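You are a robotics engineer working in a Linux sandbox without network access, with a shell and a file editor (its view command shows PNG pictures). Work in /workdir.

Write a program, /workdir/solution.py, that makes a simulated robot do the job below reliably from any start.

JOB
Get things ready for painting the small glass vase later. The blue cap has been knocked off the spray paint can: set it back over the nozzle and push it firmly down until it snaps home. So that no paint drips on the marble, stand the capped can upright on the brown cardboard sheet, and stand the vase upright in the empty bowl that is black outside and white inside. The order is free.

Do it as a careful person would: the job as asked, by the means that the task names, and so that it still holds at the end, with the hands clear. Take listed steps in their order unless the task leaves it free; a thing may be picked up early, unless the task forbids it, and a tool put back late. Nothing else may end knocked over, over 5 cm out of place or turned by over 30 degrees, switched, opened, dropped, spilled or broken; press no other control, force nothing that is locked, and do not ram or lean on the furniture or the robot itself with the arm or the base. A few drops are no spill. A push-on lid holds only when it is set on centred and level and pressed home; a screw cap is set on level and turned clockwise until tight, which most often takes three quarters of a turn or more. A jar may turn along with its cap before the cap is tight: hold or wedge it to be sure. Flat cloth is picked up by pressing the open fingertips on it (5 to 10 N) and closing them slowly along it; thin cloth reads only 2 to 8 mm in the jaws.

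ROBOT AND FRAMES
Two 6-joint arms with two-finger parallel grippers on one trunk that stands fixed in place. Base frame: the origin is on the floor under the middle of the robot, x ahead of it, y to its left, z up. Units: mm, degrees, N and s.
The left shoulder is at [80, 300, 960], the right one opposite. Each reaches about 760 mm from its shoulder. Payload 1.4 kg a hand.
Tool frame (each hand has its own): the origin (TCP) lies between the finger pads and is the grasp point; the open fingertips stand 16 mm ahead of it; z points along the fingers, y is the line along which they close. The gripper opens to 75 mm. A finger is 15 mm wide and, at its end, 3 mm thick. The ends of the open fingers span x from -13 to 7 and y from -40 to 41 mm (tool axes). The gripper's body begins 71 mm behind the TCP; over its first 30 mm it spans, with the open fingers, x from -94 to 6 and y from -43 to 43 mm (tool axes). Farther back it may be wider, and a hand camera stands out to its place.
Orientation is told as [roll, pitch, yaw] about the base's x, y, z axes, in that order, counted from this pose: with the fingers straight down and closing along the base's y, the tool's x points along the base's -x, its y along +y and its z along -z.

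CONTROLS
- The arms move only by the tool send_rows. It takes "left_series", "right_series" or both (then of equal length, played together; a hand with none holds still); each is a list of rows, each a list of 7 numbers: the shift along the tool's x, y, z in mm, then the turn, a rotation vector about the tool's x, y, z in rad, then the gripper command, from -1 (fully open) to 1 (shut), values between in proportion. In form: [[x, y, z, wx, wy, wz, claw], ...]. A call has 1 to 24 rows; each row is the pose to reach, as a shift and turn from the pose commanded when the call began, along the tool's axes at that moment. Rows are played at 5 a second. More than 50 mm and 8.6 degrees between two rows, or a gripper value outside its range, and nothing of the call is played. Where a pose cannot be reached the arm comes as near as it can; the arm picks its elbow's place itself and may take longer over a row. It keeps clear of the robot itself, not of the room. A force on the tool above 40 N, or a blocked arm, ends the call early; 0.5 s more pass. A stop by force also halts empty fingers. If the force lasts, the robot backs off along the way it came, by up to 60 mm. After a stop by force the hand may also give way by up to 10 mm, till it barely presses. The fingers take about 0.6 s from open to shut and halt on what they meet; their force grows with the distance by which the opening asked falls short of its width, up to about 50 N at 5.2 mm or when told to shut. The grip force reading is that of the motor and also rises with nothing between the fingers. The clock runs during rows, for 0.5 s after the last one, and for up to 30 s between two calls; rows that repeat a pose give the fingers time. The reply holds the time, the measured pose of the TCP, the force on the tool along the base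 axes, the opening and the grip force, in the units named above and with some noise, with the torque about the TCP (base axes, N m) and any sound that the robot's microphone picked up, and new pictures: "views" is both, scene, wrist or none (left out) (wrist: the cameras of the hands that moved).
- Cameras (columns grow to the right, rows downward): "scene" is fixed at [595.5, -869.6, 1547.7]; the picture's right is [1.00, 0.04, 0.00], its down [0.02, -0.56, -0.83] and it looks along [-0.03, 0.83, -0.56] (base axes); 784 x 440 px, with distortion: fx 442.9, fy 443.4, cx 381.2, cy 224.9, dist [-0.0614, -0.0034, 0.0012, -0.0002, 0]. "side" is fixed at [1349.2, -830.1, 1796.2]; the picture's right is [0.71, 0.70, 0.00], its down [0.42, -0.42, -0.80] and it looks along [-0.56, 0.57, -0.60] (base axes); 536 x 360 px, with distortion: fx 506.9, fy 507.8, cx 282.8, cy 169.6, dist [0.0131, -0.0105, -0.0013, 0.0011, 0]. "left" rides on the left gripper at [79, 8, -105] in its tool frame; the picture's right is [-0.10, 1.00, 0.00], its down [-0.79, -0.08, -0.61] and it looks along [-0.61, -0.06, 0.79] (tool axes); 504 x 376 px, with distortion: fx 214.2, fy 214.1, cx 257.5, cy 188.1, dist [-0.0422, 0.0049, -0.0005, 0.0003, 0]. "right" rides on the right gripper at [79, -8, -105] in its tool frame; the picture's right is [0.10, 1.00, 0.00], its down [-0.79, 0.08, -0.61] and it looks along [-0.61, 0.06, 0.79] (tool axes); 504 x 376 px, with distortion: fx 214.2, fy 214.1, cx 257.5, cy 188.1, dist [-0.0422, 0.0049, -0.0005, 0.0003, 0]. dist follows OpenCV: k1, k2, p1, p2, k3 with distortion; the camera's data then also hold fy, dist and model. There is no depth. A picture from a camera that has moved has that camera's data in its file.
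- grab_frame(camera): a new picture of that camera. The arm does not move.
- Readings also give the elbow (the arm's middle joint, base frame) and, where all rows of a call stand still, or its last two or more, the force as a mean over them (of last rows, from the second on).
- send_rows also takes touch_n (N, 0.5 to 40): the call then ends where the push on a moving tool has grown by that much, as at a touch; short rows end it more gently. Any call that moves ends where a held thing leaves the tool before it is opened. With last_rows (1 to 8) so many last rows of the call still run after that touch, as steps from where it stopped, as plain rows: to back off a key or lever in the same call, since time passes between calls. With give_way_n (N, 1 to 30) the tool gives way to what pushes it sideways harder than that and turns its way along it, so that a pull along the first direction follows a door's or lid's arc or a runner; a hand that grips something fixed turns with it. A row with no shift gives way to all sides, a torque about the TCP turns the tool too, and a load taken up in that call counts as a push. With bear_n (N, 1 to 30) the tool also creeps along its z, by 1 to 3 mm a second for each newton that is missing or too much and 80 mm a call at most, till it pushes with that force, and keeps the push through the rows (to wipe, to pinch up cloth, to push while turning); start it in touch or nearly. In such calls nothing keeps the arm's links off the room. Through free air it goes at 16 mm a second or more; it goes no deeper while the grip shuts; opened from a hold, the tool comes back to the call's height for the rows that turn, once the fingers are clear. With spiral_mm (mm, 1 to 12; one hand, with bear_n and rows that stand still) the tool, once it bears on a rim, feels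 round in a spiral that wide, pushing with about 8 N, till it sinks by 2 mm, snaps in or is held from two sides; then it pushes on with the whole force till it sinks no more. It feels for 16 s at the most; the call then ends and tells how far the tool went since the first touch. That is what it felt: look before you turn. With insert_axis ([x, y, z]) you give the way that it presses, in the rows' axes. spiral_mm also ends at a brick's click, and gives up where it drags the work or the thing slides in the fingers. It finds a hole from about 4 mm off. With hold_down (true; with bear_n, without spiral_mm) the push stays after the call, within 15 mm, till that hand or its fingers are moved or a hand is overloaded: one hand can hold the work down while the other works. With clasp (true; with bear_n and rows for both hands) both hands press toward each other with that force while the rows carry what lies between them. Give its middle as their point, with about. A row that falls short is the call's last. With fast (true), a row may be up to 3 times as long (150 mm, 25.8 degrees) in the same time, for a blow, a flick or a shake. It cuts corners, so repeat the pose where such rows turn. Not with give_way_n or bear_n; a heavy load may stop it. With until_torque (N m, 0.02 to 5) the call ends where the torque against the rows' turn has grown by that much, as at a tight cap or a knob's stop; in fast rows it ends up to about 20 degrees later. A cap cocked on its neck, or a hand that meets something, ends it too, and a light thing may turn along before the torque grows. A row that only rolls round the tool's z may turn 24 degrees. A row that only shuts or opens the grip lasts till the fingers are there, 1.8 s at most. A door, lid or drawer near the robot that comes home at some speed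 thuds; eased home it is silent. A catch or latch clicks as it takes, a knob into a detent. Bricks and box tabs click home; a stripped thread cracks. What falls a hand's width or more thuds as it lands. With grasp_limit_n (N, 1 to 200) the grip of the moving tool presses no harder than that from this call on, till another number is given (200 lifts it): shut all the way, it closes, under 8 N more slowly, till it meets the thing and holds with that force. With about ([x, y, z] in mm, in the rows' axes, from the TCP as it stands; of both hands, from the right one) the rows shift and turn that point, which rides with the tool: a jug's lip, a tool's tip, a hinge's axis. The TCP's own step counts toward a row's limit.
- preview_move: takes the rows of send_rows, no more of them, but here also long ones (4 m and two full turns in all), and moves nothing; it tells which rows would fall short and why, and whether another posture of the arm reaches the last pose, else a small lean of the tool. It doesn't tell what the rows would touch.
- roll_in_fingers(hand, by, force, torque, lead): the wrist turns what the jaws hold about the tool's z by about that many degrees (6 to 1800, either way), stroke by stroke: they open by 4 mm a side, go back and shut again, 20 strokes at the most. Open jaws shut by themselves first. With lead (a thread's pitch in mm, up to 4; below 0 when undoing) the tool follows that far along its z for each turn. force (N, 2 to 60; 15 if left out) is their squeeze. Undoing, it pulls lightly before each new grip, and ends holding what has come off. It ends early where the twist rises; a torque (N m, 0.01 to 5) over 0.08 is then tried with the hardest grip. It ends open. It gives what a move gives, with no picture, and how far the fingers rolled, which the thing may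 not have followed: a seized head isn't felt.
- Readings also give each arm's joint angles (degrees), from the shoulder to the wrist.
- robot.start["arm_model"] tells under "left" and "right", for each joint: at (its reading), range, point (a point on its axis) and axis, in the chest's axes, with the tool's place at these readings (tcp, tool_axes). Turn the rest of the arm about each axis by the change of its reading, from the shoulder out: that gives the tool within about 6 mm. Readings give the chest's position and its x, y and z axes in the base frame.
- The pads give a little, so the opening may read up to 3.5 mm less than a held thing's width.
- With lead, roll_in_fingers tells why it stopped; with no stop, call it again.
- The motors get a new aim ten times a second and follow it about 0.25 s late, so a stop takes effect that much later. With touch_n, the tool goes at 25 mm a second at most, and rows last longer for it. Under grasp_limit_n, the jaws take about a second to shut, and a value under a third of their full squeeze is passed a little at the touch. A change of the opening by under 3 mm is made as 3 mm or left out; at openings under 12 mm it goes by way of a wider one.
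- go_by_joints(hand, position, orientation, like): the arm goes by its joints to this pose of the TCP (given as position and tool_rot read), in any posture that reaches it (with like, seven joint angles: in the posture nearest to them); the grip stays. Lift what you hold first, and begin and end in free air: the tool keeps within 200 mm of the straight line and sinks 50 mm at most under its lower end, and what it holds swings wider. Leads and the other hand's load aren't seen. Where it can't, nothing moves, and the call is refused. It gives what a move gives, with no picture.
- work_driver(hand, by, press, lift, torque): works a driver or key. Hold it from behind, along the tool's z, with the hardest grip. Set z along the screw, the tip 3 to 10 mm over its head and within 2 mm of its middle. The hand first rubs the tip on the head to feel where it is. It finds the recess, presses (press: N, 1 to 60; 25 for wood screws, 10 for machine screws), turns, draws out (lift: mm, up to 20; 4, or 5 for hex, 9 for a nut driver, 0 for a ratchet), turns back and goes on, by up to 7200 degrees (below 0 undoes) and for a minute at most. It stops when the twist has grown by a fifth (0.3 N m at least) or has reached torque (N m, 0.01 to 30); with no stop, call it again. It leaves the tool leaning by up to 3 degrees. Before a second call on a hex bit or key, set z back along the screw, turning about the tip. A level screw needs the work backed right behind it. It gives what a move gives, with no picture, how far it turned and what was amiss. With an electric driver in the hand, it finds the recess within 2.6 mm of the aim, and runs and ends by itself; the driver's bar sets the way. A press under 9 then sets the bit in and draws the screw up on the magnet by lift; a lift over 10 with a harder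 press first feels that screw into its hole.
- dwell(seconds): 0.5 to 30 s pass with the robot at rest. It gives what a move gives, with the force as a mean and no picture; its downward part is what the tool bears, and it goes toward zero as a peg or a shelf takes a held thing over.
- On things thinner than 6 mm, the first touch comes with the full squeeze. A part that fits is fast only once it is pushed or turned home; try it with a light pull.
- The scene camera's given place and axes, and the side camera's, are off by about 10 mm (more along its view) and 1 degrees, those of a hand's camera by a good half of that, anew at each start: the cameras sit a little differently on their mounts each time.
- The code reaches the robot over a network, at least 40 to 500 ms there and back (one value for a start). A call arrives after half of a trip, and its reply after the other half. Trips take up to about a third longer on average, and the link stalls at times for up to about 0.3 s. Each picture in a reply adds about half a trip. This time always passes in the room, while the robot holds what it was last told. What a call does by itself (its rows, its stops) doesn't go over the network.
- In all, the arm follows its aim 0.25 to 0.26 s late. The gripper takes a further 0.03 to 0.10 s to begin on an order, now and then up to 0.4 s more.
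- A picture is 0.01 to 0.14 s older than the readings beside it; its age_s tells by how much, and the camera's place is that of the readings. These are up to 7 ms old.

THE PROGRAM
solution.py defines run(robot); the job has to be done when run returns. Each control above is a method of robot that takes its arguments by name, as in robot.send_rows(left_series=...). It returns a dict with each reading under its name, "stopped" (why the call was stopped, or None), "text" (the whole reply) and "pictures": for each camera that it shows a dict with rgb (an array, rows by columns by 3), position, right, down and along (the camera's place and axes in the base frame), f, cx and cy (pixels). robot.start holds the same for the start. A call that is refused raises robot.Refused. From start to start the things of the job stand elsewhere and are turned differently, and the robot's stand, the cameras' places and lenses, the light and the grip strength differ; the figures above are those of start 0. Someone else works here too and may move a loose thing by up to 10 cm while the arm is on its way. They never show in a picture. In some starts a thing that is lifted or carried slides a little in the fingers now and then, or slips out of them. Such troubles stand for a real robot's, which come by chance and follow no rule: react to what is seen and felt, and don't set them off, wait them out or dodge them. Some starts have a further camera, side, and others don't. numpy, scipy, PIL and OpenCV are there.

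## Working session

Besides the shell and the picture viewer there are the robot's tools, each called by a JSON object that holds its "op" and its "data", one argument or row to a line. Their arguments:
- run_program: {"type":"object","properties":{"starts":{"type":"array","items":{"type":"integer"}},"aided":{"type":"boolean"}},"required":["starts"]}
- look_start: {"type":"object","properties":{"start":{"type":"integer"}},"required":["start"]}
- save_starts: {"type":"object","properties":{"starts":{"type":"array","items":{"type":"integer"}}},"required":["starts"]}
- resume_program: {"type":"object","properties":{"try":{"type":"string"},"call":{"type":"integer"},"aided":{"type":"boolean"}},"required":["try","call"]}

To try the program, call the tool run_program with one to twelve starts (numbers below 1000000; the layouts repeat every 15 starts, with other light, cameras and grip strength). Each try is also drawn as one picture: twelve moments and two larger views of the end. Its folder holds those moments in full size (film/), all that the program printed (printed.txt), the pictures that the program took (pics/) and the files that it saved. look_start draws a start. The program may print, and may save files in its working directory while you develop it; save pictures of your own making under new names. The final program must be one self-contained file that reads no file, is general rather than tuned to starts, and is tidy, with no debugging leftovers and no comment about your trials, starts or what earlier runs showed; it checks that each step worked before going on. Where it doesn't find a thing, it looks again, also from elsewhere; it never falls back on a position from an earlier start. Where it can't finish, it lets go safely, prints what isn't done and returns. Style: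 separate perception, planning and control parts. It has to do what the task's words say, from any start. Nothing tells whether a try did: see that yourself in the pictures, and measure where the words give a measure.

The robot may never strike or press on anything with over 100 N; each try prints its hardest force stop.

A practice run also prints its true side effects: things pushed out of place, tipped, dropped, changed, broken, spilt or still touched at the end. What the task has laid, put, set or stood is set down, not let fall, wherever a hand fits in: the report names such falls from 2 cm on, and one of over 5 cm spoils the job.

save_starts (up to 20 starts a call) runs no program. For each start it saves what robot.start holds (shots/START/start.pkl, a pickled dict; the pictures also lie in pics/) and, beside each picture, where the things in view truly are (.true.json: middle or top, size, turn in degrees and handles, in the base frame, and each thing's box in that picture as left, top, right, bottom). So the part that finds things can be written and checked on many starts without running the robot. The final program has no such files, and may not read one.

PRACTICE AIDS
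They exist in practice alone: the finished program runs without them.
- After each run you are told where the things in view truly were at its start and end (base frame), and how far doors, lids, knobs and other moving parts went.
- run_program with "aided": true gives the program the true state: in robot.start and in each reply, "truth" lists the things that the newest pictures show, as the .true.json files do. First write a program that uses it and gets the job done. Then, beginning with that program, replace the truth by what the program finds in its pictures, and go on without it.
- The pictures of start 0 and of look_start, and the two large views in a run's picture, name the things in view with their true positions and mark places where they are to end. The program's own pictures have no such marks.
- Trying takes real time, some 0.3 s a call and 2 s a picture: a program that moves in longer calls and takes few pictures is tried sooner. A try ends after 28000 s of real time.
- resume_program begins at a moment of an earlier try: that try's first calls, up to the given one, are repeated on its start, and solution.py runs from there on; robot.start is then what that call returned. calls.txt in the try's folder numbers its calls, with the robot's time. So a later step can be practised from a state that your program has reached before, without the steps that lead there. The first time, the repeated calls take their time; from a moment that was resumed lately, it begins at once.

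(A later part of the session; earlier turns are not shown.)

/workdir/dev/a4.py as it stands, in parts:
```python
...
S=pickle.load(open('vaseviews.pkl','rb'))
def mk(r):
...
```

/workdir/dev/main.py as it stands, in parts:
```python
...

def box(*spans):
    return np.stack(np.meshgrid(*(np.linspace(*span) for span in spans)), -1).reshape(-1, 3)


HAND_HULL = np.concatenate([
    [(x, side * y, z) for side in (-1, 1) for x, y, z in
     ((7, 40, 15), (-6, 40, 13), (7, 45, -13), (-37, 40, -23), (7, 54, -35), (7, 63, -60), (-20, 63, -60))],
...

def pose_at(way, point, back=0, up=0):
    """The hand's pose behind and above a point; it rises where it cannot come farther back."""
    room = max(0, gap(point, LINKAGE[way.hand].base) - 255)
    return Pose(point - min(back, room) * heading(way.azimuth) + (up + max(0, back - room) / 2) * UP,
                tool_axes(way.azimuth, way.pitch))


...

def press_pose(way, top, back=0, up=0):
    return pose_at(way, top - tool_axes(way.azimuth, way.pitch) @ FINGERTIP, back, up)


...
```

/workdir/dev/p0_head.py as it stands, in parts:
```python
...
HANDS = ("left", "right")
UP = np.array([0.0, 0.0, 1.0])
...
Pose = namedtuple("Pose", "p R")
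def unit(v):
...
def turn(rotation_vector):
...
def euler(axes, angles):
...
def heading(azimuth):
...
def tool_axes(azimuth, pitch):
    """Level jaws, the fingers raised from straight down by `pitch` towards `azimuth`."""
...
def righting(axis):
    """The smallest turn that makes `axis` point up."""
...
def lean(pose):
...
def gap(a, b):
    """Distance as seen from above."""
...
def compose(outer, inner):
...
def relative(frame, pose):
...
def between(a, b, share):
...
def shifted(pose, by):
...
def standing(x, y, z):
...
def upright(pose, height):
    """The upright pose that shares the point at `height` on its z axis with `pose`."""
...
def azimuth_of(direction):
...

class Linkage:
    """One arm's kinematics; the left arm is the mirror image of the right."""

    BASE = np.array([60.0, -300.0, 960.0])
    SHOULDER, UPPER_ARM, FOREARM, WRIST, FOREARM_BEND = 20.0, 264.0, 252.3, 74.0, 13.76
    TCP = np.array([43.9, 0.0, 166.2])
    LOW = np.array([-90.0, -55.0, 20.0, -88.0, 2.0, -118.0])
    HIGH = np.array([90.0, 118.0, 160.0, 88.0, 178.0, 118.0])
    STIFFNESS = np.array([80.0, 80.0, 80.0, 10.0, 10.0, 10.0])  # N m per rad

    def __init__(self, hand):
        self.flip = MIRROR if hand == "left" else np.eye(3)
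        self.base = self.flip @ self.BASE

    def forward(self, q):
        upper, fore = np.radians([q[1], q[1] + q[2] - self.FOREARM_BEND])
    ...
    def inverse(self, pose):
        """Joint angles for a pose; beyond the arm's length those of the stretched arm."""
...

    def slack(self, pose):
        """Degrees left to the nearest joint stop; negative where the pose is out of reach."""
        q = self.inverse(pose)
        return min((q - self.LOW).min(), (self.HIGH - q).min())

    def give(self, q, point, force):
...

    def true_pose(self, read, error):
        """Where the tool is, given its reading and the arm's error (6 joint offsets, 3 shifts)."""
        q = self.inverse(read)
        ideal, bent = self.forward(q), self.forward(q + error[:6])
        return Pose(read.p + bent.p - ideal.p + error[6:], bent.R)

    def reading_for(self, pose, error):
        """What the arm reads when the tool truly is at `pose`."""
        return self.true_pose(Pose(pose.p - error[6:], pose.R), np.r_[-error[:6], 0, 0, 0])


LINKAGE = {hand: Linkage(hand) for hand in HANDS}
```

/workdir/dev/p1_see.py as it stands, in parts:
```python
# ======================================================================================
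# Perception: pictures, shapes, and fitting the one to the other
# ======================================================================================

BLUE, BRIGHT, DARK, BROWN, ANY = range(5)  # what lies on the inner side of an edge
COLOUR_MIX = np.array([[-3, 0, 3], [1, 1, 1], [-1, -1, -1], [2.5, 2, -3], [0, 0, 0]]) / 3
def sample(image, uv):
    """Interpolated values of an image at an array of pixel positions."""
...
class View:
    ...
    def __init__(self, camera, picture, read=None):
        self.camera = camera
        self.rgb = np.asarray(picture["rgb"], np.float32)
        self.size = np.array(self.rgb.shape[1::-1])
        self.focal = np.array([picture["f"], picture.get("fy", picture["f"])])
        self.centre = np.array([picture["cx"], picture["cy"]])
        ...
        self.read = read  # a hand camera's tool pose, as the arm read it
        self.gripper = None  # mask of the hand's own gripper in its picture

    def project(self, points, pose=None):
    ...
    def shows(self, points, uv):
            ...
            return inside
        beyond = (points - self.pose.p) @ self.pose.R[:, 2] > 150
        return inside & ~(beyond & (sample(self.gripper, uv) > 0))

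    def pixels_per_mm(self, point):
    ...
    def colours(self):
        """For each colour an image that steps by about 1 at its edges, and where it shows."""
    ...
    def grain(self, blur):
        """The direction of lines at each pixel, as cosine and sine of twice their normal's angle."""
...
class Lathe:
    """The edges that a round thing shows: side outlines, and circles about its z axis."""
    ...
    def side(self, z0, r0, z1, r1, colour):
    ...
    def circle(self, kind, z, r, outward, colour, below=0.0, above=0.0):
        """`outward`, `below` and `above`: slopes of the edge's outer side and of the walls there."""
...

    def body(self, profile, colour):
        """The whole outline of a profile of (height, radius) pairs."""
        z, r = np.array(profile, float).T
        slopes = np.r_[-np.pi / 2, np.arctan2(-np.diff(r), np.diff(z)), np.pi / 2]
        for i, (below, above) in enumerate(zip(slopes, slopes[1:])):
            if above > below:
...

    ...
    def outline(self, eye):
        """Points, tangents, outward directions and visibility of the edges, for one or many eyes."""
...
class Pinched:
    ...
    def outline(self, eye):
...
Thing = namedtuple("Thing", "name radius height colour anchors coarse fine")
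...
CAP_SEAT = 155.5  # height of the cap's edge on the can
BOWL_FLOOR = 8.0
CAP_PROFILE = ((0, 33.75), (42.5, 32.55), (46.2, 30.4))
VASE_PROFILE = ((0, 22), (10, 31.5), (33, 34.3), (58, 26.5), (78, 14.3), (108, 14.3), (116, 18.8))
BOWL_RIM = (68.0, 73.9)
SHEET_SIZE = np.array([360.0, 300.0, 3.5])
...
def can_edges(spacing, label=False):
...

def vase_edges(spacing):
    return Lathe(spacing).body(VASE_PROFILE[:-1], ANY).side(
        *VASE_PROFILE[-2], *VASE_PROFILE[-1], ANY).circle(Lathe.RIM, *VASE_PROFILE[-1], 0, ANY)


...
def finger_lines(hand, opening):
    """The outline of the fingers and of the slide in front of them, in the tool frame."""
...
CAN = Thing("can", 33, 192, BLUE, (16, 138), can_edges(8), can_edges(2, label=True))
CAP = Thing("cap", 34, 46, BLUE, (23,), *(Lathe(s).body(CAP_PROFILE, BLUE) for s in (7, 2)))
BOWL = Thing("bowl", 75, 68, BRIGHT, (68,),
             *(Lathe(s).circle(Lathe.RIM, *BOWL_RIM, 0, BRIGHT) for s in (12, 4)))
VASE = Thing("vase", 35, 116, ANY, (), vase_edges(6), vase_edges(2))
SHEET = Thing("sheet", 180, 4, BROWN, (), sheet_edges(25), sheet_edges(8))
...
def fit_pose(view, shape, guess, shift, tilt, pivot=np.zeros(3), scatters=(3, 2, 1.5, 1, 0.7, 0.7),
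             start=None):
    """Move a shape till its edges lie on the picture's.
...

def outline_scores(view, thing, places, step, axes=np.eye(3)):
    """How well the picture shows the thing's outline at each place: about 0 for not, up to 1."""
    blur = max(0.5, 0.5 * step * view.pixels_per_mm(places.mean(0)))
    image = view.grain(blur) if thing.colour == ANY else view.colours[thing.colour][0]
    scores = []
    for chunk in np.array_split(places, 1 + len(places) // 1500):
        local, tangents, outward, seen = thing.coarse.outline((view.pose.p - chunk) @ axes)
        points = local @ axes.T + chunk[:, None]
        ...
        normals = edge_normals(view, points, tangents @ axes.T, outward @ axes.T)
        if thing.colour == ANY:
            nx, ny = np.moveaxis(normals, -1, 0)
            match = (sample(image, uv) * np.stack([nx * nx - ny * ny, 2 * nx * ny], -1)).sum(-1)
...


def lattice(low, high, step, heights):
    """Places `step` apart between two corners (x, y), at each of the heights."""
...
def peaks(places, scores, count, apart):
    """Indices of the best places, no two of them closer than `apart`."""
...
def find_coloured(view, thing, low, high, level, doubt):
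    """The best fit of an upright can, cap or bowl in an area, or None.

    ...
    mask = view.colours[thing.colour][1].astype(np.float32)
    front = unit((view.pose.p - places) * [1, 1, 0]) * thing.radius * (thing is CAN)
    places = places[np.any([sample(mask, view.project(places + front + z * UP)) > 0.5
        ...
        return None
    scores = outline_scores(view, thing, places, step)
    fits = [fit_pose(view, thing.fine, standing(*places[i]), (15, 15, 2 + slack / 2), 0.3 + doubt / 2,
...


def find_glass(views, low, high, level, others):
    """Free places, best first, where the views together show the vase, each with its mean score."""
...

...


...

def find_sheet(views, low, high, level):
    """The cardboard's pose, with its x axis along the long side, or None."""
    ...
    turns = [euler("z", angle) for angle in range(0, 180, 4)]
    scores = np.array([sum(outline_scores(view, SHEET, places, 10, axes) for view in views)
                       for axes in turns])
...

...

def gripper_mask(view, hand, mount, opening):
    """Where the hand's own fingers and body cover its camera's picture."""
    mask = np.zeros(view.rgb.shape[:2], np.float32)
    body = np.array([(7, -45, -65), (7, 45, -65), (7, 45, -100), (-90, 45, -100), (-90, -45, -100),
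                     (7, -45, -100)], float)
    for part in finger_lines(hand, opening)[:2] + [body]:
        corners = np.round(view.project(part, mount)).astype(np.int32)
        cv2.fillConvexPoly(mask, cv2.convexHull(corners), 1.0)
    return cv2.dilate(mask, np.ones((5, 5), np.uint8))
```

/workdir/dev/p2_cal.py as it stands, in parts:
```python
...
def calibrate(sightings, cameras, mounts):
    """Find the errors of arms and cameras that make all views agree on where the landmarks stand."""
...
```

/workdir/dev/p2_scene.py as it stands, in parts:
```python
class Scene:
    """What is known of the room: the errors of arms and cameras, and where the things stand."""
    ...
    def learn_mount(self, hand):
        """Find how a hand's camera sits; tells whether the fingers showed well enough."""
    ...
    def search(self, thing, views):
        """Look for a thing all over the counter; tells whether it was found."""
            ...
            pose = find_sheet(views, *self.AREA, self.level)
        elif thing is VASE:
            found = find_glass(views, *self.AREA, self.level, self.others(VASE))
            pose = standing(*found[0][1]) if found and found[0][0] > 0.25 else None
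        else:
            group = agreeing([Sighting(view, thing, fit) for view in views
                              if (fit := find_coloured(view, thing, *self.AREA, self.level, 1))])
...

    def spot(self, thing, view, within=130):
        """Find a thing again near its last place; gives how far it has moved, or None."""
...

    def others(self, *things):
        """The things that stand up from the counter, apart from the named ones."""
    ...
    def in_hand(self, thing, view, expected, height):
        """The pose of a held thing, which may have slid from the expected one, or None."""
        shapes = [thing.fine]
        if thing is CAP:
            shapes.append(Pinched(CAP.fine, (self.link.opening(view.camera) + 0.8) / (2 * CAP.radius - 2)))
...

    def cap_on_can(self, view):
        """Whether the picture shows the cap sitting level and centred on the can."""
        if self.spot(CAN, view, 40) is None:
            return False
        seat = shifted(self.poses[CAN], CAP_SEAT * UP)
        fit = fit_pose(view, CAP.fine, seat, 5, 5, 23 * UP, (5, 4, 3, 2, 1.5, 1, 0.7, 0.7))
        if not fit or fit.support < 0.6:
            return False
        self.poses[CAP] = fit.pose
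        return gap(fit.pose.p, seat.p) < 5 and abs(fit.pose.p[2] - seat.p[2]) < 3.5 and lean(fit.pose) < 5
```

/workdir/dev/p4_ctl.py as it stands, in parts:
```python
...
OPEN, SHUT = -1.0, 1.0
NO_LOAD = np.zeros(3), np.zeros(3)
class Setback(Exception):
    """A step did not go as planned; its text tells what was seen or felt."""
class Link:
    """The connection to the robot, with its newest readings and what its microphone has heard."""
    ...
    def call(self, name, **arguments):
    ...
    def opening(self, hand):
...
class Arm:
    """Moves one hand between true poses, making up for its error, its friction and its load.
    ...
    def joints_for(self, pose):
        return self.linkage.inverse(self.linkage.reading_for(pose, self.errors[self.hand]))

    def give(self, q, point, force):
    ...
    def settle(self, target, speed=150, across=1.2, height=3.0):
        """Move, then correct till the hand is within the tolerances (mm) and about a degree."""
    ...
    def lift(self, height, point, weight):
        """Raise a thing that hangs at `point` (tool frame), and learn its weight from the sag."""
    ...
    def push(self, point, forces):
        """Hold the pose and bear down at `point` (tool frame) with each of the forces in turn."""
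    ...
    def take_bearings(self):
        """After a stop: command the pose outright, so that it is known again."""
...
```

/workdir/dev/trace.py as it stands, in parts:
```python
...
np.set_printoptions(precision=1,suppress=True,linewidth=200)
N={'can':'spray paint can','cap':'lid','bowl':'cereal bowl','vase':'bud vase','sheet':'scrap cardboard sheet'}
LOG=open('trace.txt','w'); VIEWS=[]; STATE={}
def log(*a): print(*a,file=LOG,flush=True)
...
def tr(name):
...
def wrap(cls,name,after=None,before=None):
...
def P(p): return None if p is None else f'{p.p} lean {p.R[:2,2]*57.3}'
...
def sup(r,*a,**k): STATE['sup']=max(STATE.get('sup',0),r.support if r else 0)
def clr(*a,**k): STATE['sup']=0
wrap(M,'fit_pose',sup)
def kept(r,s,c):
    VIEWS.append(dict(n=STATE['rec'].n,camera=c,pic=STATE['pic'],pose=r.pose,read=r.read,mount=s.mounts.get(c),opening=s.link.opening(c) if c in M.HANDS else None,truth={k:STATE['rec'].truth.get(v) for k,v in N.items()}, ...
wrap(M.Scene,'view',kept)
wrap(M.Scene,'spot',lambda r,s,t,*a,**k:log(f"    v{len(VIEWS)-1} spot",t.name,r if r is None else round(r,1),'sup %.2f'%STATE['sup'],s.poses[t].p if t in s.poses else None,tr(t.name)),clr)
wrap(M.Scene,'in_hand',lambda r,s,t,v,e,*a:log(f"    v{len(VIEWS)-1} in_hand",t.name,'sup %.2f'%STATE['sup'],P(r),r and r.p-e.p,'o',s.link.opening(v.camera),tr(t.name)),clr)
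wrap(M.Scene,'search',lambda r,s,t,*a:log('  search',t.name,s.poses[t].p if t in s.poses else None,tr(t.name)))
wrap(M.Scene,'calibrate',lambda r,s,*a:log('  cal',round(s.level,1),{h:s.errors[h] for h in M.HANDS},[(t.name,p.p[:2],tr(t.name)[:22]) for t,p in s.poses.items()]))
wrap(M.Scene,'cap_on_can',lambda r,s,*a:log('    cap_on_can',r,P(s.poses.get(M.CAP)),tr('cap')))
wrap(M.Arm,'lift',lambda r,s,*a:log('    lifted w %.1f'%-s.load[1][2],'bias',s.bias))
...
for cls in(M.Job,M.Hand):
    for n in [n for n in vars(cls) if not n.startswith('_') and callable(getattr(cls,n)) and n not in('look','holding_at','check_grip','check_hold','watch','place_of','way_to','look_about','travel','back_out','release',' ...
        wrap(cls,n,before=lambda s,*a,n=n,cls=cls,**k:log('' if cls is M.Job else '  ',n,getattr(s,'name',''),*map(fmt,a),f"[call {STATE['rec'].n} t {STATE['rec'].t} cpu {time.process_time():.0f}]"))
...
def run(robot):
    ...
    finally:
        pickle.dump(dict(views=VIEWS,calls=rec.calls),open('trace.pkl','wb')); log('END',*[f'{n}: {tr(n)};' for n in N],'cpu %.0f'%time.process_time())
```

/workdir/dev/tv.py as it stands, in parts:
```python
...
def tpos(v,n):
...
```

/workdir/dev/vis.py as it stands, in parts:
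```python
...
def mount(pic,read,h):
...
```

```bash
cd /workdir/dev; python3 - <<'EOF'
def sub(s,a,b,n=1):
    assert s.count(a)>=1,a
    return s.replace(a,b) if n==0 else s.replace(a,b,n)
# ---------- geometry
s=open('p0_head.py').read()
s=sub(s,'''    LOW = np.array([-90.0, -55.0, 20.0, -88.0, 2.0, -118.0])
''','''    LOW = np.array([-90.0, -55.0, 30.0, -88.0, 2.0, -118.0])  # the elbow stays well bent
''')
s=sub(s,'''    def slack(self, pose):
        """Degrees left to the nearest joint stop; negative where the pose is out of reach."""
        q = self.inverse(pose)
        return min((q - self.LOW).min(), (self.HIGH - q).min())
''','''    def slack(self, q):
        """Degrees left to the nearest end of a joint's range; negative beyond it."""
        return min((q - self.LOW).min(), (self.HIGH - q).min())
''')
i=s.index('    def true_pose(self, read, error):'); j=s.index('LINKAGE = {')
s=s[:i]+'''    def true_pose(self, read, error):
        """Where the tool is, given its reading and the arm's error (6 joint offsets, 3 shifts)."""
        return shifted(self.forward(self.inverse(read) + error[:6]), error[6:])

    def joints_for(self, pose, error):
        """What the joints read when the tool truly is at `pose`."""
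        return self.inverse(shifted(pose, -error[6:])) - error[:6]


'''+s[j:]
s=sub(s,'''class Linkage:''','''def box(*spans):
    """A grid of points; each span is (first, last, count)."""
    return np.stack(np.meshgrid(*(np.linspace(*span) for span in spans)), -1).reshape(-1, 3)


class Linkage:''')
open('p0_head.py','w').write(s)

# ---------- seeing
s=open('p1_see.py').read()
s=sub(s,"self.gripper = None  # mask of the hand's own gripper in its picture","self.gripper = None  # inverse depth of the hand's own gripper in its picture")
s=sub(s,'''        beyond = (points - self.pose.p) @ self.pose.R[:, 2] > 150
        return inside & ~(beyond & (sample(self.gripper, uv) > 0))
''','''        return inside & ((points - self.pose.p) @ self.pose.R[:, 2] * sample(self.gripper, uv) < 1)
''')
s=sub(s,'''    def body(self, profile, colour):
        """The whole outline of a profile of (height, radius) pairs."""
        z, r = np.array(profile, float).T
        slopes = np.r_[-np.pi / 2, np.arctan2(-np.diff(r), np.diff(z)), np.pi / 2]
''','''    def body(self, profile, colour, foot=True, top=True):
        """The outline of a profile of (height, radius) pairs, with or without its two ends."""
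        z, r = np.array(profile, float).T
        slopes = np.arctan2(-np.diff(r), np.diff(z))
        slopes = np.r_[-np.pi / 2 if foot else slopes[0], slopes, np.pi / 2 if top else slopes[-1]]
''')
s=sub(s,"VASE_PROFILE = ((0, 22), (10, 31.5), (33, 34.3), (58, 26.5), (78, 14.3), (108, 14.3), (116, 18.8))","VASE_PROFILE = ((0, 21), (10, 31.5), (33, 34.7), (58, 26), (78, 13.9), (105, 14.8), (116, 18.9))")
s=sub(s,'''def vase_edges(spacing):
    return Lathe(spacing).body(VASE_PROFILE[:-1], ANY).side(
        *VASE_PROFILE[-2], *VASE_PROFILE[-1], ANY).circle(Lathe.RIM, *VASE_PROFILE[-1], 0, ANY)
''','''def capped_edges(spacing, label=False):
    profile = np.array(CAP_PROFILE) + (CAP_SEAT, 0)
    shape = can_edges(spacing, label).circle(Lathe.PAINT, *profile[0], -np.pi / 2, BLUE)
    return shape.body(profile, BLUE, foot=False)


def vase_edges(spacing, foot=True):
    shape = Lathe(spacing).body(VASE_PROFILE[0 if foot else 2:], ANY, foot, top=False)
    return shape.circle(Lathe.RIM, *VASE_PROFILE[-1], 0, ANY)
''')
s=sub(s,'''BOWL = Thing(''','''CAPPED = Thing("capped can", 34, 201.7, BLUE, (16, 138, 180), capped_edges(8), capped_edges(2, label=True))
BOWL = Thing(''')
s=sub(s,"vase_edges(6), vase_edges(2))","vase_edges(6), vase_edges(3))")
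s=sub(s,'''def outline_scores(view, thing, places, step, axes=np.eye(3)):
    """How well the picture shows the thing's outline at each place: about 0 for not, up to 1."""
''','''def outline_scores(view, shape, places, step, axes=np.eye(3)):
    """How well the picture shows a shape's outline at each place: about 0 for not, up to 1."""
    colour = shape.colour[0]
''')
s=sub(s,"view.grain(blur) if thing.colour == ANY else view.colours[thing.colour][0]","view.grain(blur) if colour == ANY else view.colours[colour][0]")
s=sub(s,"thing.coarse.outline((view.pose.p - chunk) @ axes)","shape.outline((view.pose.p - chunk) @ axes)")
s=sub(s,"        if thing.colour == ANY:\n            nx","        if colour == ANY:\n            nx")
s=sub(s,"outline_scores(view, thing, places, step)","outline_scores(view, thing.coarse, places, step)")
s=sub(s,"outline_scores(view, SHEET, places, 10, axes)","outline_scores(view, SHEET.coarse, places, 10, axes)")
s=sub(s,"(thing is CAN)","(thing is not BOWL)")
i=s.index('def find_glass('); j=s.index('def find_sheet(')
s=s[:i]+'''def find_glass(views, shape, low, high, level, others):
    """The free place in an area where the views together best show the vase, and its mean score."""
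    def total(places, step):
        return sum(outline_scores(view, shape, places, step) for view in views) / len(views)

    places = lattice(low, high, 5, [level])
    for thing, place in others.items():
        places = places[gap(places.T, place) > thing.radius + 20]
    best = peaks(places, total(places, 5), 3, 25) or [0]
    near = np.concatenate([lattice(places[i, :2] - 7, places[i, :2] + 7, 1, [level]) for i in best])
    scores = total(near, 1)
    return near[scores.argmax()], scores.max()


def match_glass(view, expected, doubts, pivot=0, tilts=(0,)):
    """The likeliest pose of the vase near an expected one, and its score.

    `doubts` (mm) are along the line of sight, across it and upward. It may also have swung by one
    of the `tilts`, to or from the camera, about the point at height `pivot`.
    """
    ahead = unit((expected.p - view.pose.p) * [1, 1, 0])
    aside = np.cross(UP, ahead)
    shares = box((-1.6, 1.6, 13), (-1.6, 1.6, 1 + 2 * round(1.6 * doubts[1])), (-1.6, 1.6, 9))
    options = []
    for tilt in tilts:
        axes = turn(np.radians(tilt) * aside) @ expected.R
        places = expected.p + pivot * (expected.R - axes)[:, 2] + shares * doubts @ np.array([ahead, aside, UP])
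        scores = outline_scores(view, VASE.fine, places, 1, axes)
        odds = scores - 0.03 * ((shares ** 2).sum(-1) + (tilt / 6) ** 2)
        best = odds.argmax()
        options.append((odds[best], Pose(places[best], axes), scores[best]))
    return max(options, key=lambda option: option[0])[1:]


'''+s[j:]
i=s.index('def gripper_mask(')
s=s[:i]+'''def gripper_mask(view, hand, mount, opening):
    """For each pixel of a hand's picture, the inverse of the depth beyond which its gripper hides things."""
    mask = np.zeros(view.rgb.shape[:2], np.float32)
    body = np.array([(7, -45, -65), (7, 45, -65), (7, 45, -100), (-90, 45, -100), (-90, -45, -100),
                     (7, -45, -100)], float)
    for part, depth in zip(finger_lines(hand, opening)[:2] + [body], (150, 150, 70)):
        corners = np.round(view.project(part, mount)).astype(np.int32)
        cv2.fillConvexPoly(mask, cv2.convexHull(corners), 1 / depth)
    return cv2.dilate(mask, np.ones((5, 5), np.uint8))


'''
open('p1_see.py','w').write(s)

s=open('p2_cal.py').read()
if not s.startswith('#'):
    s='''# ======================================================================================
# Perception: the scene as a whole
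# ======================================================================================

'''+s
open('p2_cal.py','w').write(s)

s=open('p2_scene.py').read()
s=sub(s,'''            found = find_glass(views, *self.AREA, self.level, self.others(VASE))
            pose = standing(*found[0][1]) if found and found[0][0] > 0.25 else None
''','''            place, score = find_glass(views, VASE.coarse, *self.AREA, self.level, self.others(VASE))
            pose = standing(*place) if score > 0.25 else None
''')
i=s.index('    def spot('); j=s.index('    def others(')
s=s[:i]+'''    def sight(self, thing, view, within=130):
        """Where one picture shows a thing, near its last place, or None."""
        last = self.poses[thing]
        area = last.p[:2] - within, last.p[:2] + within, last.p[2]
        if thing is SHEET:
            return find_sheet([view], *area)
        if thing is VASE:
            pose, score = match_glass(view, last, (10, 10, 4))
            rival, better = find_glass([view], VASE.fine, *area, self.others(VASE))
            return pose if score > 0.3 and (better < score + 0.07 or gap(rival, pose.p) < 15) else None
        fit = find_coloured(view, thing, *area, 0.7)
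        return fit and upright(fit.pose, thing.height / 2)

    def spot(self, thing, view, within=130):
        """Find a thing again near its last place; gives how far it has moved, or None."""
        last, pose = self.poses[thing], self.sight(thing, view, within)
        self.poses[thing] = pose or last
        return pose and gap(pose.p, last.p)

'''+s[j:]
s=sub(s,'''        shapes = [thing.fine]
''','''        if thing is VASE:
            pose, score = match_glass(view, expected, (3, 1, 5), height, range(-12, 13, 2))
            return pose if score > 0.3 else None
        shapes = [thing.fine]
''')
i=s.index('    def cap_on_can(')
s=s[:i]+'''    def cap_on_can(self, view):
        """Whether the picture shows the cap sitting about level and centred on the can."""
        if self.spot(CAN, view, 40) is None:
            return False
        seat = shifted(self.poses[CAN], CAP_SEAT * UP)
        fit = fit_pose(view, CAP.fine, seat, 5, 5, 23 * UP, (5, 4, 3, 2, 1.5, 1, 0.7, 0.7))
        return bool(fit and fit.support > 0.6 and np.linalg.norm(fit.pose.p - seat.p) < 8 and lean(fit.pose) < 10)

    def join_cap(self):
        self.poses.pop(CAP)
        self.poses[CAPPED] = self.poses.pop(CAN)

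    def part_cap(self):
        self.poses[CAN] = self.poses.pop(CAPPED)
        self.poses[CAP] = shifted(self.poses[CAN], CAP_SEAT * UP)

    def vase_in_bowl(self, views):
        """Whether the views show the vase standing upright in the bowl."""
        floor = self.poses[BOWL].p + BOWL_FLOOR * UP
        place, score = find_glass(views, vase_edges(3, foot=False), floor[:2] - 20, floor[:2] + 20, floor[2], {})
        if score > 0.25:
            self.poses[VASE] = standing(*place)
        return score > 0.25


'''
open('p2_scene.py','w').write(s)
EOF
cat > p3_plan.py <<'EOF'
# ======================================================================================
# Planning: which hand, from where, and by which route
# ======================================================================================

Grip = namedtuple("Grip", "height depth pitches force openings weight run_in")
Way = namedtuple("Way", "hand pitch azimuth")

# depth: how far the grasp point goes past the thing's axis
# run_in: the stops of the approach, as distances behind and above the grasp
GRIPS = {
    CAN: Grip(120, 3, (70, 75, 65, 80), 30, (60, 70), 4.0, ((190, 70), (145, 35), (100, 10), (55, 0), (0, 0))),
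    CAP: Grip(33, 6, (50, 46, 54, 58), 4, (48, 67), 0.1, ((170, 130), (130, 90), (90, 50), (55, 15), (0, 0))),
    VASE: Grip(88, -4, (79, 75, 70, 65), 15, (22, 42), 1.5, ((190, 80), (140, 45), (95, 15), (50, 3), (0, 0))),
}
GRIPS[CAPPED] = GRIPS[CAN]
CARRY_HEIGHT = 28  # of a carried thing's foot over what it passes
NOZZLE_CLEARANCE = CAN.height + 14 - CAP_SEAT  # of the cap over its seat, to pass over the nozzle
RIM_CLEARANCE = BOWL.height + 20 - BOWL_FLOOR  # of the vase over the bowl's floor, to pass over the rim
FINGERTIP = np.array([7.0, 0.0, 15.0])  # the edge that presses the cap, in the tool frame
HARDEST_PRESS = 40
EYE, GAZE = np.array([79.0, 0.0, -105.0]), np.array([-0.61, 0.0, 0.79])  # of a hand's camera

HAND_HULL = np.concatenate([
    [(x, side * y, z) for side in (-1, 1) for x, y, z in
     ((7, 40, 15), (-6, 40, 13), (7, 45, -13), (-37, 40, -23), (7, 54, -35), (7, 63, -60), (-20, 63, -60))],
    box((-94, 6, 5), (-43, 43, 4), (-71, -101, 2)),
    box((-80, -8, 3), (-36, 36, 3), (-130, -190, 3)),
    box((68, 100, 2), (-30, 30, 3), (-121, -121, 1)),
    box((30, 85, 3), (-30, 30, 3), (-95, -95, 1)),
])


def hull_of(thing, held):
    """Points on a held thing's outside, in the tool frame."""
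    rings = [thing.radius * heading(a) + z * UP for a in range(0, 360, 45) for z in (0, thing.height / 2)]
    return np.array(rings) @ held.R.T + held.p


def clearance(pose, hull, others):
    """The least distance between a hull and the things that stand about."""
    points = (hull @ pose.R.T + pose.p).T
    least = np.inf
    for thing, place in others.items():
        out = np.array([gap(points, place) - thing.radius, points[2] - place[2] - thing.height])
        least = min(least, (np.hypot(*out.clip(0)) + out.max(0).clip(max=0)).min())
    return least


def bearing(hand, place):
    return azimuth_of(place - LINKAGE[hand].base)


def nearer_hand(place):
    return min(HANDS, key=lambda hand: gap(place, LINKAGE[hand].base))


def polar(hand, radius, inward, height, pitch):
    """A pose by its distance from the shoulder and its angle towards the other arm's side."""
    azimuth = -inward if hand == "left" else inward
    return Pose(LINKAGE[hand].base * [1, 1, 0] + radius * heading(azimuth) + height * UP,
                tool_axes(azimuth, pitch))


def perch(hand, towards=None):
    """A pose above everything on the counter, facing a place or else straight ahead."""
    azimuth = 0 if towards is None else np.clip(bearing(hand, towards), -45, 45)
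    return polar(hand, 300, -azimuth if hand == "left" else azimuth, 1170, 50)


def pose_at(way, point, back=0, up=0):
    """The hand's pose behind and above a point; it rises where it cannot come farther back."""
    room = max(0, gap(point, LINKAGE[way.hand].base) - 255)
    return Pose(point - min(back, room) * heading(way.azimuth) + (up + max(0, back - room) / 2) * UP,
                tool_axes(way.azimuth, way.pitch))


def grasp_pose(way, thing, place, back=0, up=0):
    """The hand's pose on its way to a grasp; farther off it dips so as to keep the thing's foot in view."""
    grip = GRIPS[thing]
    pose = pose_at(way, place + grip.height * UP + grip.depth * heading(way.azimuth), back, up)
    foot = place - thing.radius * heading(way.azimuth)
    for pitch in np.arange(way.pitch, 28, -2):
        pose = Pose(pose.p, tool_axes(way.azimuth, pitch))
        if back < 90 or unit(foot - pose.p - pose.R @ EYE) @ pose.R @ GAZE > np.cos(np.radians(37)):
            break
    return pose


def press_pose(way, top, back=0, up=0):
    return pose_at(way, top - tool_axes(way.azimuth, way.pitch) @ FINGERTIP, back, up)


def off_middle(sheet, place):
    """How far a place lies from the sheet's middle, as a share of the way to its edge."""
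    return abs((place - sheet.p) @ sheet.R[:, :2] / (SHEET_SIZE[:2] / 2)).max(-1)


def in_middle(sheet, place):
    return off_middle(sheet, place) < 0.27


class Planner:
    """Chooses hands, directions and places that are in reach and keep clear of the other things."""

    def __init__(self, scene):
        self.scene = scene

    def joints(self, hand, pose):
        return LINKAGE[hand].joints_for(pose, self.scene.errors[hand])

    def slack(self, hand, pose):
        return LINKAGE[hand].slack(self.joints(hand, pose))

    def merit(self, hand, poses, thing, hull=HAND_HULL):
        """Above 0 where all poses are in reach and touch nothing but `thing`; 20 where so with ease."""
        others = self.scene.others(thing)
        return min(20, *(min(1.5 * (self.slack(hand, pose) - 3), clearance(pose, hull, others) - 4)
                         for pose in poses))

    def best_way(self, hand, pitch, thing, place, stops):
        """The merit of the best direction from which to hold a thing at a place, and that way."""
        options = []
        for swing in (0, -12, 12, -24, 24, -36, 36):
            way = Way(hand, pitch, bearing(hand, place) + swing)
            merit = self.merit(hand, [grasp_pose(way, thing, place, *stop) for stop in stops], thing)
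            options.append((merit - 0.15 * abs(swing), way))
        return max(options, key=lambda option: option[0])

    def setting(self, hand, pitch, thing, place, above):
        return self.best_way(hand, pitch, thing, place, ((0, above), (0, 0), (80, 10)))

    def grasp(self, thing, source, target, above):
        """The way to take a thing so that it can be lowered from `above` onto a target, or None."""
        grip, options = GRIPS[thing], []
        for hand in HANDS:
            for rank, pitch in enumerate(grip.pitches):
                setting, _ = self.setting(hand, pitch, thing, target, above)
                if setting > 0:
                    taking, way = self.best_way(hand, pitch, thing, source, (*grip.run_in, (0, CARRY_HEIGHT)))
                    far = gap(source, LINKAGE[hand].base) + gap(target, LINKAGE[hand].base)
                    options += [(min(taking, setting) - 2 * rank - far / 100, way)] * int(taking > 0)
        return max(options, key=lambda option: option[0])[1] if options else None

    def is_free(self, place, thing, margin):
        return all(gap(place, other) > kind.radius + margin for kind, other in self.scene.others(thing).items())

    def stopover(self, thing, source, target, above):
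        """A place on the way where one grasp can leave a thing for another, or None."""
        for share in (0.4, 0.3, 0.5, 0.2, 0.6, 0.7):
            place = np.r_[(source + share * (target - source))[:2], self.scene.level]
            if (self.is_free(place, thing, 70) and self.grasp(thing, source, place, CARRY_HEIGHT)
                    and self.grasp(thing, place, target, above)):
                return place
        return None

    def route(self, hand, start, goal, thing, hull):
        """Poses that lead from start to goal, as low and as straight as the things about allow."""
        across = unit(np.cross(goal.p - start.p, UP))
        options = []
        for rise, aside in ((None, 0), (0, 0), (0, 70), (0, -70), (50, 0), (110, 0), (170, 0)):
            poses = [goal]
            if rise is not None:
                top = max(start.p[2], goal.p[2]) + rise
                first, last = (shifted(pose, (top - pose.p[2]) * UP) for pose in (start, goal))
                poses = [first, shifted(between(first, last, 0.5), aside * across), last, goal]
            samples = [between(a, b, t) for a, b in zip([start] + poses, poses) for t in np.linspace(0.1, 1, 10)]
            options.append((self.merit(hand, samples, thing, hull) - len(options), poses))
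        poses = max(options, key=lambda option: option[0])[1]
        return [b for a, b in zip([start] + poses, poses) if np.linalg.norm(b.p - a.p) > 3 or b is goal]

    def press(self, top):
        """The steepest way of the nearer hand to press straight down on the cap's top, or None."""
        hand = nearer_hand(top)
        for pitch in range(46, 84, 3):
            way = Way(hand, pitch, bearing(hand, top))
            touch = press_pose(way, top)
            q = self.joints(hand, touch)
            pressing = q - LINKAGE[hand].give(q, FINGERTIP, HARDEST_PRESS * UP)
            if LINKAGE[hand].slack(pressing) > 4 and self.merit(hand, [touch, shifted(touch, 25 * UP)], CAPPED) > 8:
                return way
        return None

    def can_be_capped(self, place, slack):
        over, pitch = place + (CAP_SEAT + NOZZLE_CLEARANCE) * UP, max(GRIPS[CAP].pitches)
        return any(self.slack(hand, grasp_pose(Way(hand, pitch, bearing(hand, place)), CAP, over)) > slack
                   for hand in HANDS)

    def capping_spot(self, sheet):
        """The place on the sheet, nearest its middle, where a hand can lower the cap onto the can, or None."""
        corner = SHEET_SIZE[:2] / 2 - 50
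        spots = lattice(-corner, corner, 10, [SHEET_SIZE[2]]) @ sheet.R.T + sheet.p
        for spot in spots[np.argsort(off_middle(sheet, spots) + gap(spots.T, sheet.p) / 1000)]:
            if self.is_free(spot, CAN, 90) and self.can_be_capped(spot, 14):
                return spot
        return None


EOF
python3 - <<'EOF'
def sub(s,a,b):
    assert s.count(a)>=1,a
    return s.replace(a,b,1)
s=open('/workdir/dev/p4_ctl.py').read()
s=sub(s,"return self.linkage.inverse(self.linkage.reading_for(pose, self.errors[self.hand]))","return self.linkage.joints_for(pose, self.errors[self.hand])")
open('/workdir/dev/p4_ctl.py','w').write(s)
EOF
cat > p5_job.py <<'EOF'
# ======================================================================================
# The job
# ======================================================================================

MOUNT_POSES = (310, 0, 1220, 72), (310, 20, 1230, 80), (310, -15, 1200, 62)
SURVEY_POSES = (330, 15, 1160, 55), (300, 35, 1170, 43), (250, 8, 1140, 32)
SECOND_LOOK_POSES = (360, 42, 1165, 52), (380, 22, 1165, 45), (330, -10, 1160, 45)


class Hand:
    """What one hand can do with its eye on the work: fetch a thing, carry it and set it down."""

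    def __init__(self, link, scene, planner, name):
        self.link, self.scene, self.planner, self.name = link, scene, planner, name
        self.arm = Arm(link, name, scene.errors)
        self.thing = self.held = None  # what it holds, and that thing's pose in the tool frame
        self.origin = None  # where that thing was picked up

    def look(self):
        return self.scene.view(self.name)

    def rise(self):
        """From wherever it starts, come up in front of the counter and learn the camera's mount."""
        x, y, z = self.arm.pose.p
        self.arm.move(Pose(np.array([min(x, 330), y, max(z, 1010)]), tool_axes(0, 12)))
        self.arm.move(polar(self.name, 250, 0, 1140, 33))
        for pose in MOUNT_POSES:
            self.arm.move(polar(self.name, *pose))
            if self.scene.learn_mount(self.name):
                break

    def look_from(self, poses):
        views = []
        for pose in poses:
            self.arm.move(pose)
            views.append(self.look())
        self.park()
        return views

    def travel(self, goal, speed=150):
        hull = np.concatenate([HAND_HULL, hull_of(self.thing, self.held)]) if self.thing else HAND_HULL
        for pose in self.planner.route(self.name, self.arm.pose, goal, self.thing, hull):
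            self.arm.move(pose, speed)

    def is_low(self):
        return self.arm.pose.p[2] < perch(self.name).p[2] - 40

    def back_out(self):
        here = self.arm.pose
        way = Way(self.name, 0, azimuth_of(here.R[:, 2]))
        self.arm.move(Pose(pose_at(way, here.p, 85, 10).p, here.R), 70)

    def park(self):
        if self.is_low():
            self.travel(perch(self.name, self.arm.pose.p))
        if np.linalg.norm(self.arm.pose.p - perch(self.name).p) > 15:
            self.arm.move(perch(self.name))

    def watch(self, thing, limit=20, view=None):
        """Look again for a thing that the hand is making for."""
        moved = self.scene.spot(thing, view or self.look())
        if moved is None:
            del self.scene.poses[thing]
            raise Setback(f"the {thing.name} is not where it was")
        if moved > limit:
            raise Setback(f"the {thing.name} is {moved:.0f} mm from where it was")

    def fetch(self, thing, way):
        grip, poses = GRIPS[thing], self.scene.poses
        self.arm.move(perch(self.name, poses[thing].p))
        self.travel(grasp_pose(way, thing, poses[thing].p, *grip.run_in[0]))
        self.watch(thing, 30)
        for stop in grip.run_in[1:]:
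            move = self.arm.settle if stop[0] < 80 else self.arm.move
            move(grasp_pose(way, thing, poses[thing].p, *stop), 70)
            self.watch(thing)
        if np.linalg.norm(self.arm.pose.p - grasp_pose(way, thing, poses[thing].p).p) > 3:
            self.arm.settle(grasp_pose(way, thing, poses[thing].p), 40)
        self.arm.grip(SHUT, grip.force)
        held = relative(self.arm.pose, Pose(poses[thing].p, euler("z", way.azimuth)))
        self.thing, self.held, self.origin = thing, Pose(held.p * [1, 0, 1], held.R), poses[thing].p
        self.check_grip()
        self.arm.lift(CARRY_HEIGHT, self.held.p + self.held.R[:, 2] * 0.4 * thing.height, grip.weight)
        self.check_hold()

    def holds(self):
        low, high = GRIPS[self.thing].openings
        return low < self.link.opening(self.name) < high

    def check_grip(self):
        if not self.holds():
            raise Setback(f"the jaws read {self.link.opening(self.name):.0f} mm, not the {self.thing.name}'s width")

    def check_hold(self):
        """Make sure that the thing is still held and see how it sits now; gives the picture."""
        view = self.look()
        self.check_grip()
        pose = self.scene.in_hand(self.thing, view, compose(self.arm.pose, self.held), GRIPS[self.thing].height)
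        if pose:
            self.held = relative(self.arm.pose, pose)
        return view

    def holding_at(self, way, place, back=0, up=0):
        """The hand's pose that has the held thing upright behind and above a place."""
        foot, axes = pose_at(way, place, back, up)
        axes = righting(axes @ self.held.R[:, 2]) @ axes
        return Pose(foot - axes @ self.held.p, axes)

    def way_to(self, place, above):
        pitch = np.degrees(np.arccos(-self.held.R[2, 2]))
        merit, way = self.planner.setting(self.name, pitch, self.thing, place, above)
        if merit < -10:
            raise Setback(f"the hand cannot take the {self.thing.name} to its place as it holds it")
        return way

    def set_down(self, way, place):
        """Lower the thing till what is below bears it, then let go and back out."""
        point, force = self.arm.load
        lowest = place[2] - 25
        while True:
            self.arm.move(self.holding_at(way, place), 25)
            before = self.arm.pose.p[2]
            self.arm.push(point, np.linspace(force[2], 1.5, 7)[1:])
            sunk = before - self.arm.pose.p[2]
            if sunk < 6:
                break
            place = place - sunk * UP
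            if place[2] < lowest:
                raise Setback(f"nothing bears the {self.thing.name}")
        self.arm.push(point, [0])
        self.scene.poses[self.thing] = upright(compose(self.arm.pose, self.held), 0)
        self.release()
        self.back_out()

    def carry_to(self, place):
        """Take the held thing to a free place and stand it there."""
        way = self.way_to(place, CARRY_HEIGHT)
        self.travel(self.holding_at(way, place, up=CARRY_HEIGHT), 90)
        self.check_hold()
        self.arm.settle(self.holding_at(way, place, up=15), 40, across=3)
        self.set_down(way, place)

    def release(self):
        self.thing, self.held, self.arm.load = None, None, NO_LOAD
        self.arm.grip(OPEN)

    def recover(self):
        """After a setback: put back what is still held, and come clear with the jaws open."""
        if self.thing:
            self.link.call("dwell", seconds=1)
            if not self.holds():
                self.scene.poses.pop(self.thing, None)
                self.thing, self.held, self.arm.load = None, None, NO_LOAD
        self.arm.take_bearings()
        if self.thing:
            self.arm.move(shifted(self.arm.pose, CARRY_HEIGHT * UP), 40)
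            self.carry_to(self.origin)
        elif self.arm.claw != OPEN or self.is_low():
            self.release()
            self.back_out()
        self.park()


class Job:
    """The three goals, each worked towards from whatever state the things are in."""

    ATTEMPTS = 7

    def __init__(self, robot):
        self.link = Link(robot)
        self.scene = Scene(self.link)
        self.planner = Planner(self.scene)
        self.hands = {name: Hand(self.link, self.scene, self.planner, name) for name in HANDS}
        self.can = CAN  # CAPPED once the cap sits on it

    def fixed_views(self):
        return [self.scene.view(camera) for camera in self.scene.fixed]

    def look_about(self, poses):
        return [view for name, hand in self.hands.items()
                for view in hand.look_from([polar(name, *pose) for pose in poses])] + self.fixed_views()

    def survey(self):
        for hand in self.hands.values():
            hand.rise()
        views = self.look_about(SURVEY_POSES)
        self.scene.calibrate(views)
        for thing in (SHEET, VASE):
            self.scene.search(thing, views)

    def place_of(self, thing):
        """Where a thing stands; if that is not known, it is looked for from several sides."""
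        for poses in (SURVEY_POSES, SECOND_LOOK_POSES):
            if thing not in self.scene.poses:
                self.scene.search(thing, self.look_about(poses))
        if thing not in self.scene.poses:
            raise Setback(f"the {thing.name} is nowhere to be seen")
        return self.scene.poses[thing].p

    def glance(self, *things):
        """Look from above whether things are still in their places; gives the picture."""
        place = self.place_of(things[0])
        name = nearer_hand(place)
        view, = self.hands[name].look_from([overlook(name, place)])
        for thing in things:
            if thing in self.scene.poses and self.scene.spot(thing, view) is None:
                del self.scene.poses[thing]
            self.place_of(thing)
        return view

    def fetch(self, thing, target, above):
        """Pick a thing up so that it can go to a target, by way of a stopover if need be; gives the hand."""
        way = self.planner.grasp(thing, self.place_of(thing), target, above)
        if not way:
            stopover = self.planner.stopover(thing, self.place_of(thing), target, above)
            if stopover is None:
                raise Setback(f"no hand can take the {thing.name} where it stands")
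            self.move(thing, stopover)
            return self.fetch(thing, target, above)
        hand = self.hands[way.hand]
        hand.fetch(thing, way)
        return hand

    def move(self, thing, place):
        hand = self.fetch(thing, place, CARRY_HEIGHT)
        hand.carry_to(place)
        hand.watch(thing)
        hand.park()

    def seat(self):
        return self.place_of(CAN) + CAP_SEAT * UP

    def bring_can_in_reach(self):
        """Have the can where it can be capped, and in the middle of the sheet if that is such a place."""
        can, cap, _ = map(self.place_of, (CAN, CAP, SHEET))
        sheet = self.scene.poses[SHEET]
        spot = self.planner.capping_spot(sheet)
        if spot is not None and gap(spot, can) < 25 and self.planner.can_be_capped(can, 6):
            return
        settled = spot is None or in_middle(sheet, can) or not in_middle(sheet, spot)
        if settled and self.planner.can_be_capped(can, 10) and self.planner.grasp(CAP, cap, self.seat(), NOZZLE_CLEARANCE):
            return
        if spot is None:
            raise Setback("there is no place in reach to cap the can")
        self.move(CAN, spot)

    def put_cap_on(self):
        hand = self.fetch(CAP, self.seat(), NOZZLE_CLEARANCE)
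        way = hand.way_to(self.seat(), NOZZLE_CLEARANCE)
        hand.travel(hand.holding_at(way, self.seat(), 80, NOZZLE_CLEARANCE), 110)
        hand.watch(CAN, 25, hand.check_hold())
        hand.arm.settle(hand.holding_at(way, self.seat(), 45, NOZZLE_CLEARANCE), 50, across=3, height=2.5)
        for up in (NOZZLE_CLEARANCE, 28, 14, 6):
            hand.arm.settle(hand.holding_at(way, self.seat(), up=up), 40, across=1.2 if up < 20 else 3)
            self.scene.spot(CAN, hand.check_hold(), 12)
        hand.set_down(way, self.seat())
        if not self.scene.cap_on_can(hand.look()):
            del self.scene.poses[CAP]
            raise Setback("the cap does not sit level on the can")
        self.scene.join_cap()
        self.can = CAPPED

    def has_snapped(self):
        return any("snap" in sound for sound in self.link.heard)

    def press_cap(self):
        def top():
            return self.place_of(CAPPED) + CAPPED.height * UP

        way = self.planner.press(top())
        if not way:
            raise Setback("no hand can press on the cap")
        hand = self.hands[way.hand]
        hand.travel(press_pose(way, top(), 70, 20))
        hand.arm.grip(0.5)
        hand.watch(CAPPED)
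        hand.arm.settle(press_pose(way, top(), up=12), 60, across=2)
        hand.watch(CAPPED)
        hand.arm.settle(press_pose(way, top(), up=5), 20, across=1.5)
        hand.arm.move(press_pose(way, top(), up=-1), 15)
        for force in range(24, HARDEST_PRESS + 1, 4):
            hand.arm.push(FINGERTIP, np.r_[np.linspace(0, force, 11)[1:], [force] * 4, np.linspace(force, 1, 10)[1:]])
            if self.has_snapped():
                break
        hand.arm.move(press_pose(way, top(), up=20), 40)
        hand.back_out()
        hand.arm.grip(OPEN)
        hand.watch(CAPPED)
        hand.park()
        if not self.has_snapped():
            self.scene.part_cap()
            self.can = CAN
            raise Setback("the cap did not snap home")

    def cap_can(self):
        if self.can is CAN:
            self.bring_can_in_reach()
            self.put_cap_on()
        self.press_cap()

    def can_on_sheet(self):
        self.glance(SHEET, self.can)
        return in_middle(self.scene.poses[SHEET], self.place_of(self.can))

    def stand_can_on_sheet(self):
        if not self.can_on_sheet():
            self.move(self.can, self.place_of(SHEET) + SHEET_SIZE[2] * UP)
            if not self.can_on_sheet():
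                raise Setback("the can is off the middle of the sheet")

    def stand_vase_in_bowl(self):
        def floor():
            return self.place_of(BOWL) + BOWL_FLOOR * UP

        self.glance(BOWL)
        hand = self.fetch(VASE, floor(), RIM_CLEARANCE)
        way = hand.way_to(floor(), RIM_CLEARANCE)
        hand.travel(hand.holding_at(way, floor(), 70, RIM_CLEARANCE), 90)
        self.scene.spot(BOWL, hand.check_hold(), 12)
        for up in (RIM_CLEARANCE, 20):
            hand.arm.settle(hand.holding_at(way, floor(), up=up), 50, across=2)
            self.scene.spot(BOWL, hand.check_hold(), 12)
            for view in self.fixed_views():
                self.scene.sight(BOWL, view)
        hand.set_down(way, floor())
        hand.park()
        if not self.scene.vase_in_bowl([self.glance(BOWL)] + self.fixed_views()):
            del self.scene.poses[VASE]
            raise Setback("the vase is not seen standing in the bowl")

    def attempt(self, goal):
        """Work towards a goal, again after each setback; gives the last setback if it is not reached."""
        for _ in range(self.ATTEMPTS):
            try:
                return goal()
            except Setback as setback:
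                reason = str(setback)
                print(reason)
            for hand in self.hands.values():
                try:
                    hand.recover()
                except Setback as setback:
                    print(setback)
        return reason


def run(robot):
    job = Job(robot)
    job.survey()
    for goal in (job.cap_can, job.stand_can_on_sheet, job.stand_vase_in_bowl):
        if reason := job.attempt(goal):
            print("Not done:", reason)
EOF
python3 - <<'EOF'
def sub(s,a,b):
    assert s.count(a)>=1,a
    return s.replace(a,b,1)
s=open('/workdir/dev/p3_plan.py').read()
s=sub(s,'''def pose_at(''','''def aimed(pose, point, within):
    """The pose, dipped as far as it takes to have a point within so many degrees of the camera's gaze."""
    azimuth = azimuth_of(pose.R[:, 2])
    for pitch in np.arange(np.degrees(np.arccos(-pose.R[2, 2])), 28, -2):
        pose = Pose(pose.p, tool_axes(azimuth, pitch))
        if unit(point - pose.p - pose.R @ EYE) @ pose.R @ GAZE > np.cos(np.radians(within)):
            break
    return pose


def overlook(hand, place):
    return aimed(perch(hand, place), place, 30)


def pose_at(''')
i=s.index('    foot = place - thing.radius'); j=s.index('def press_pose')
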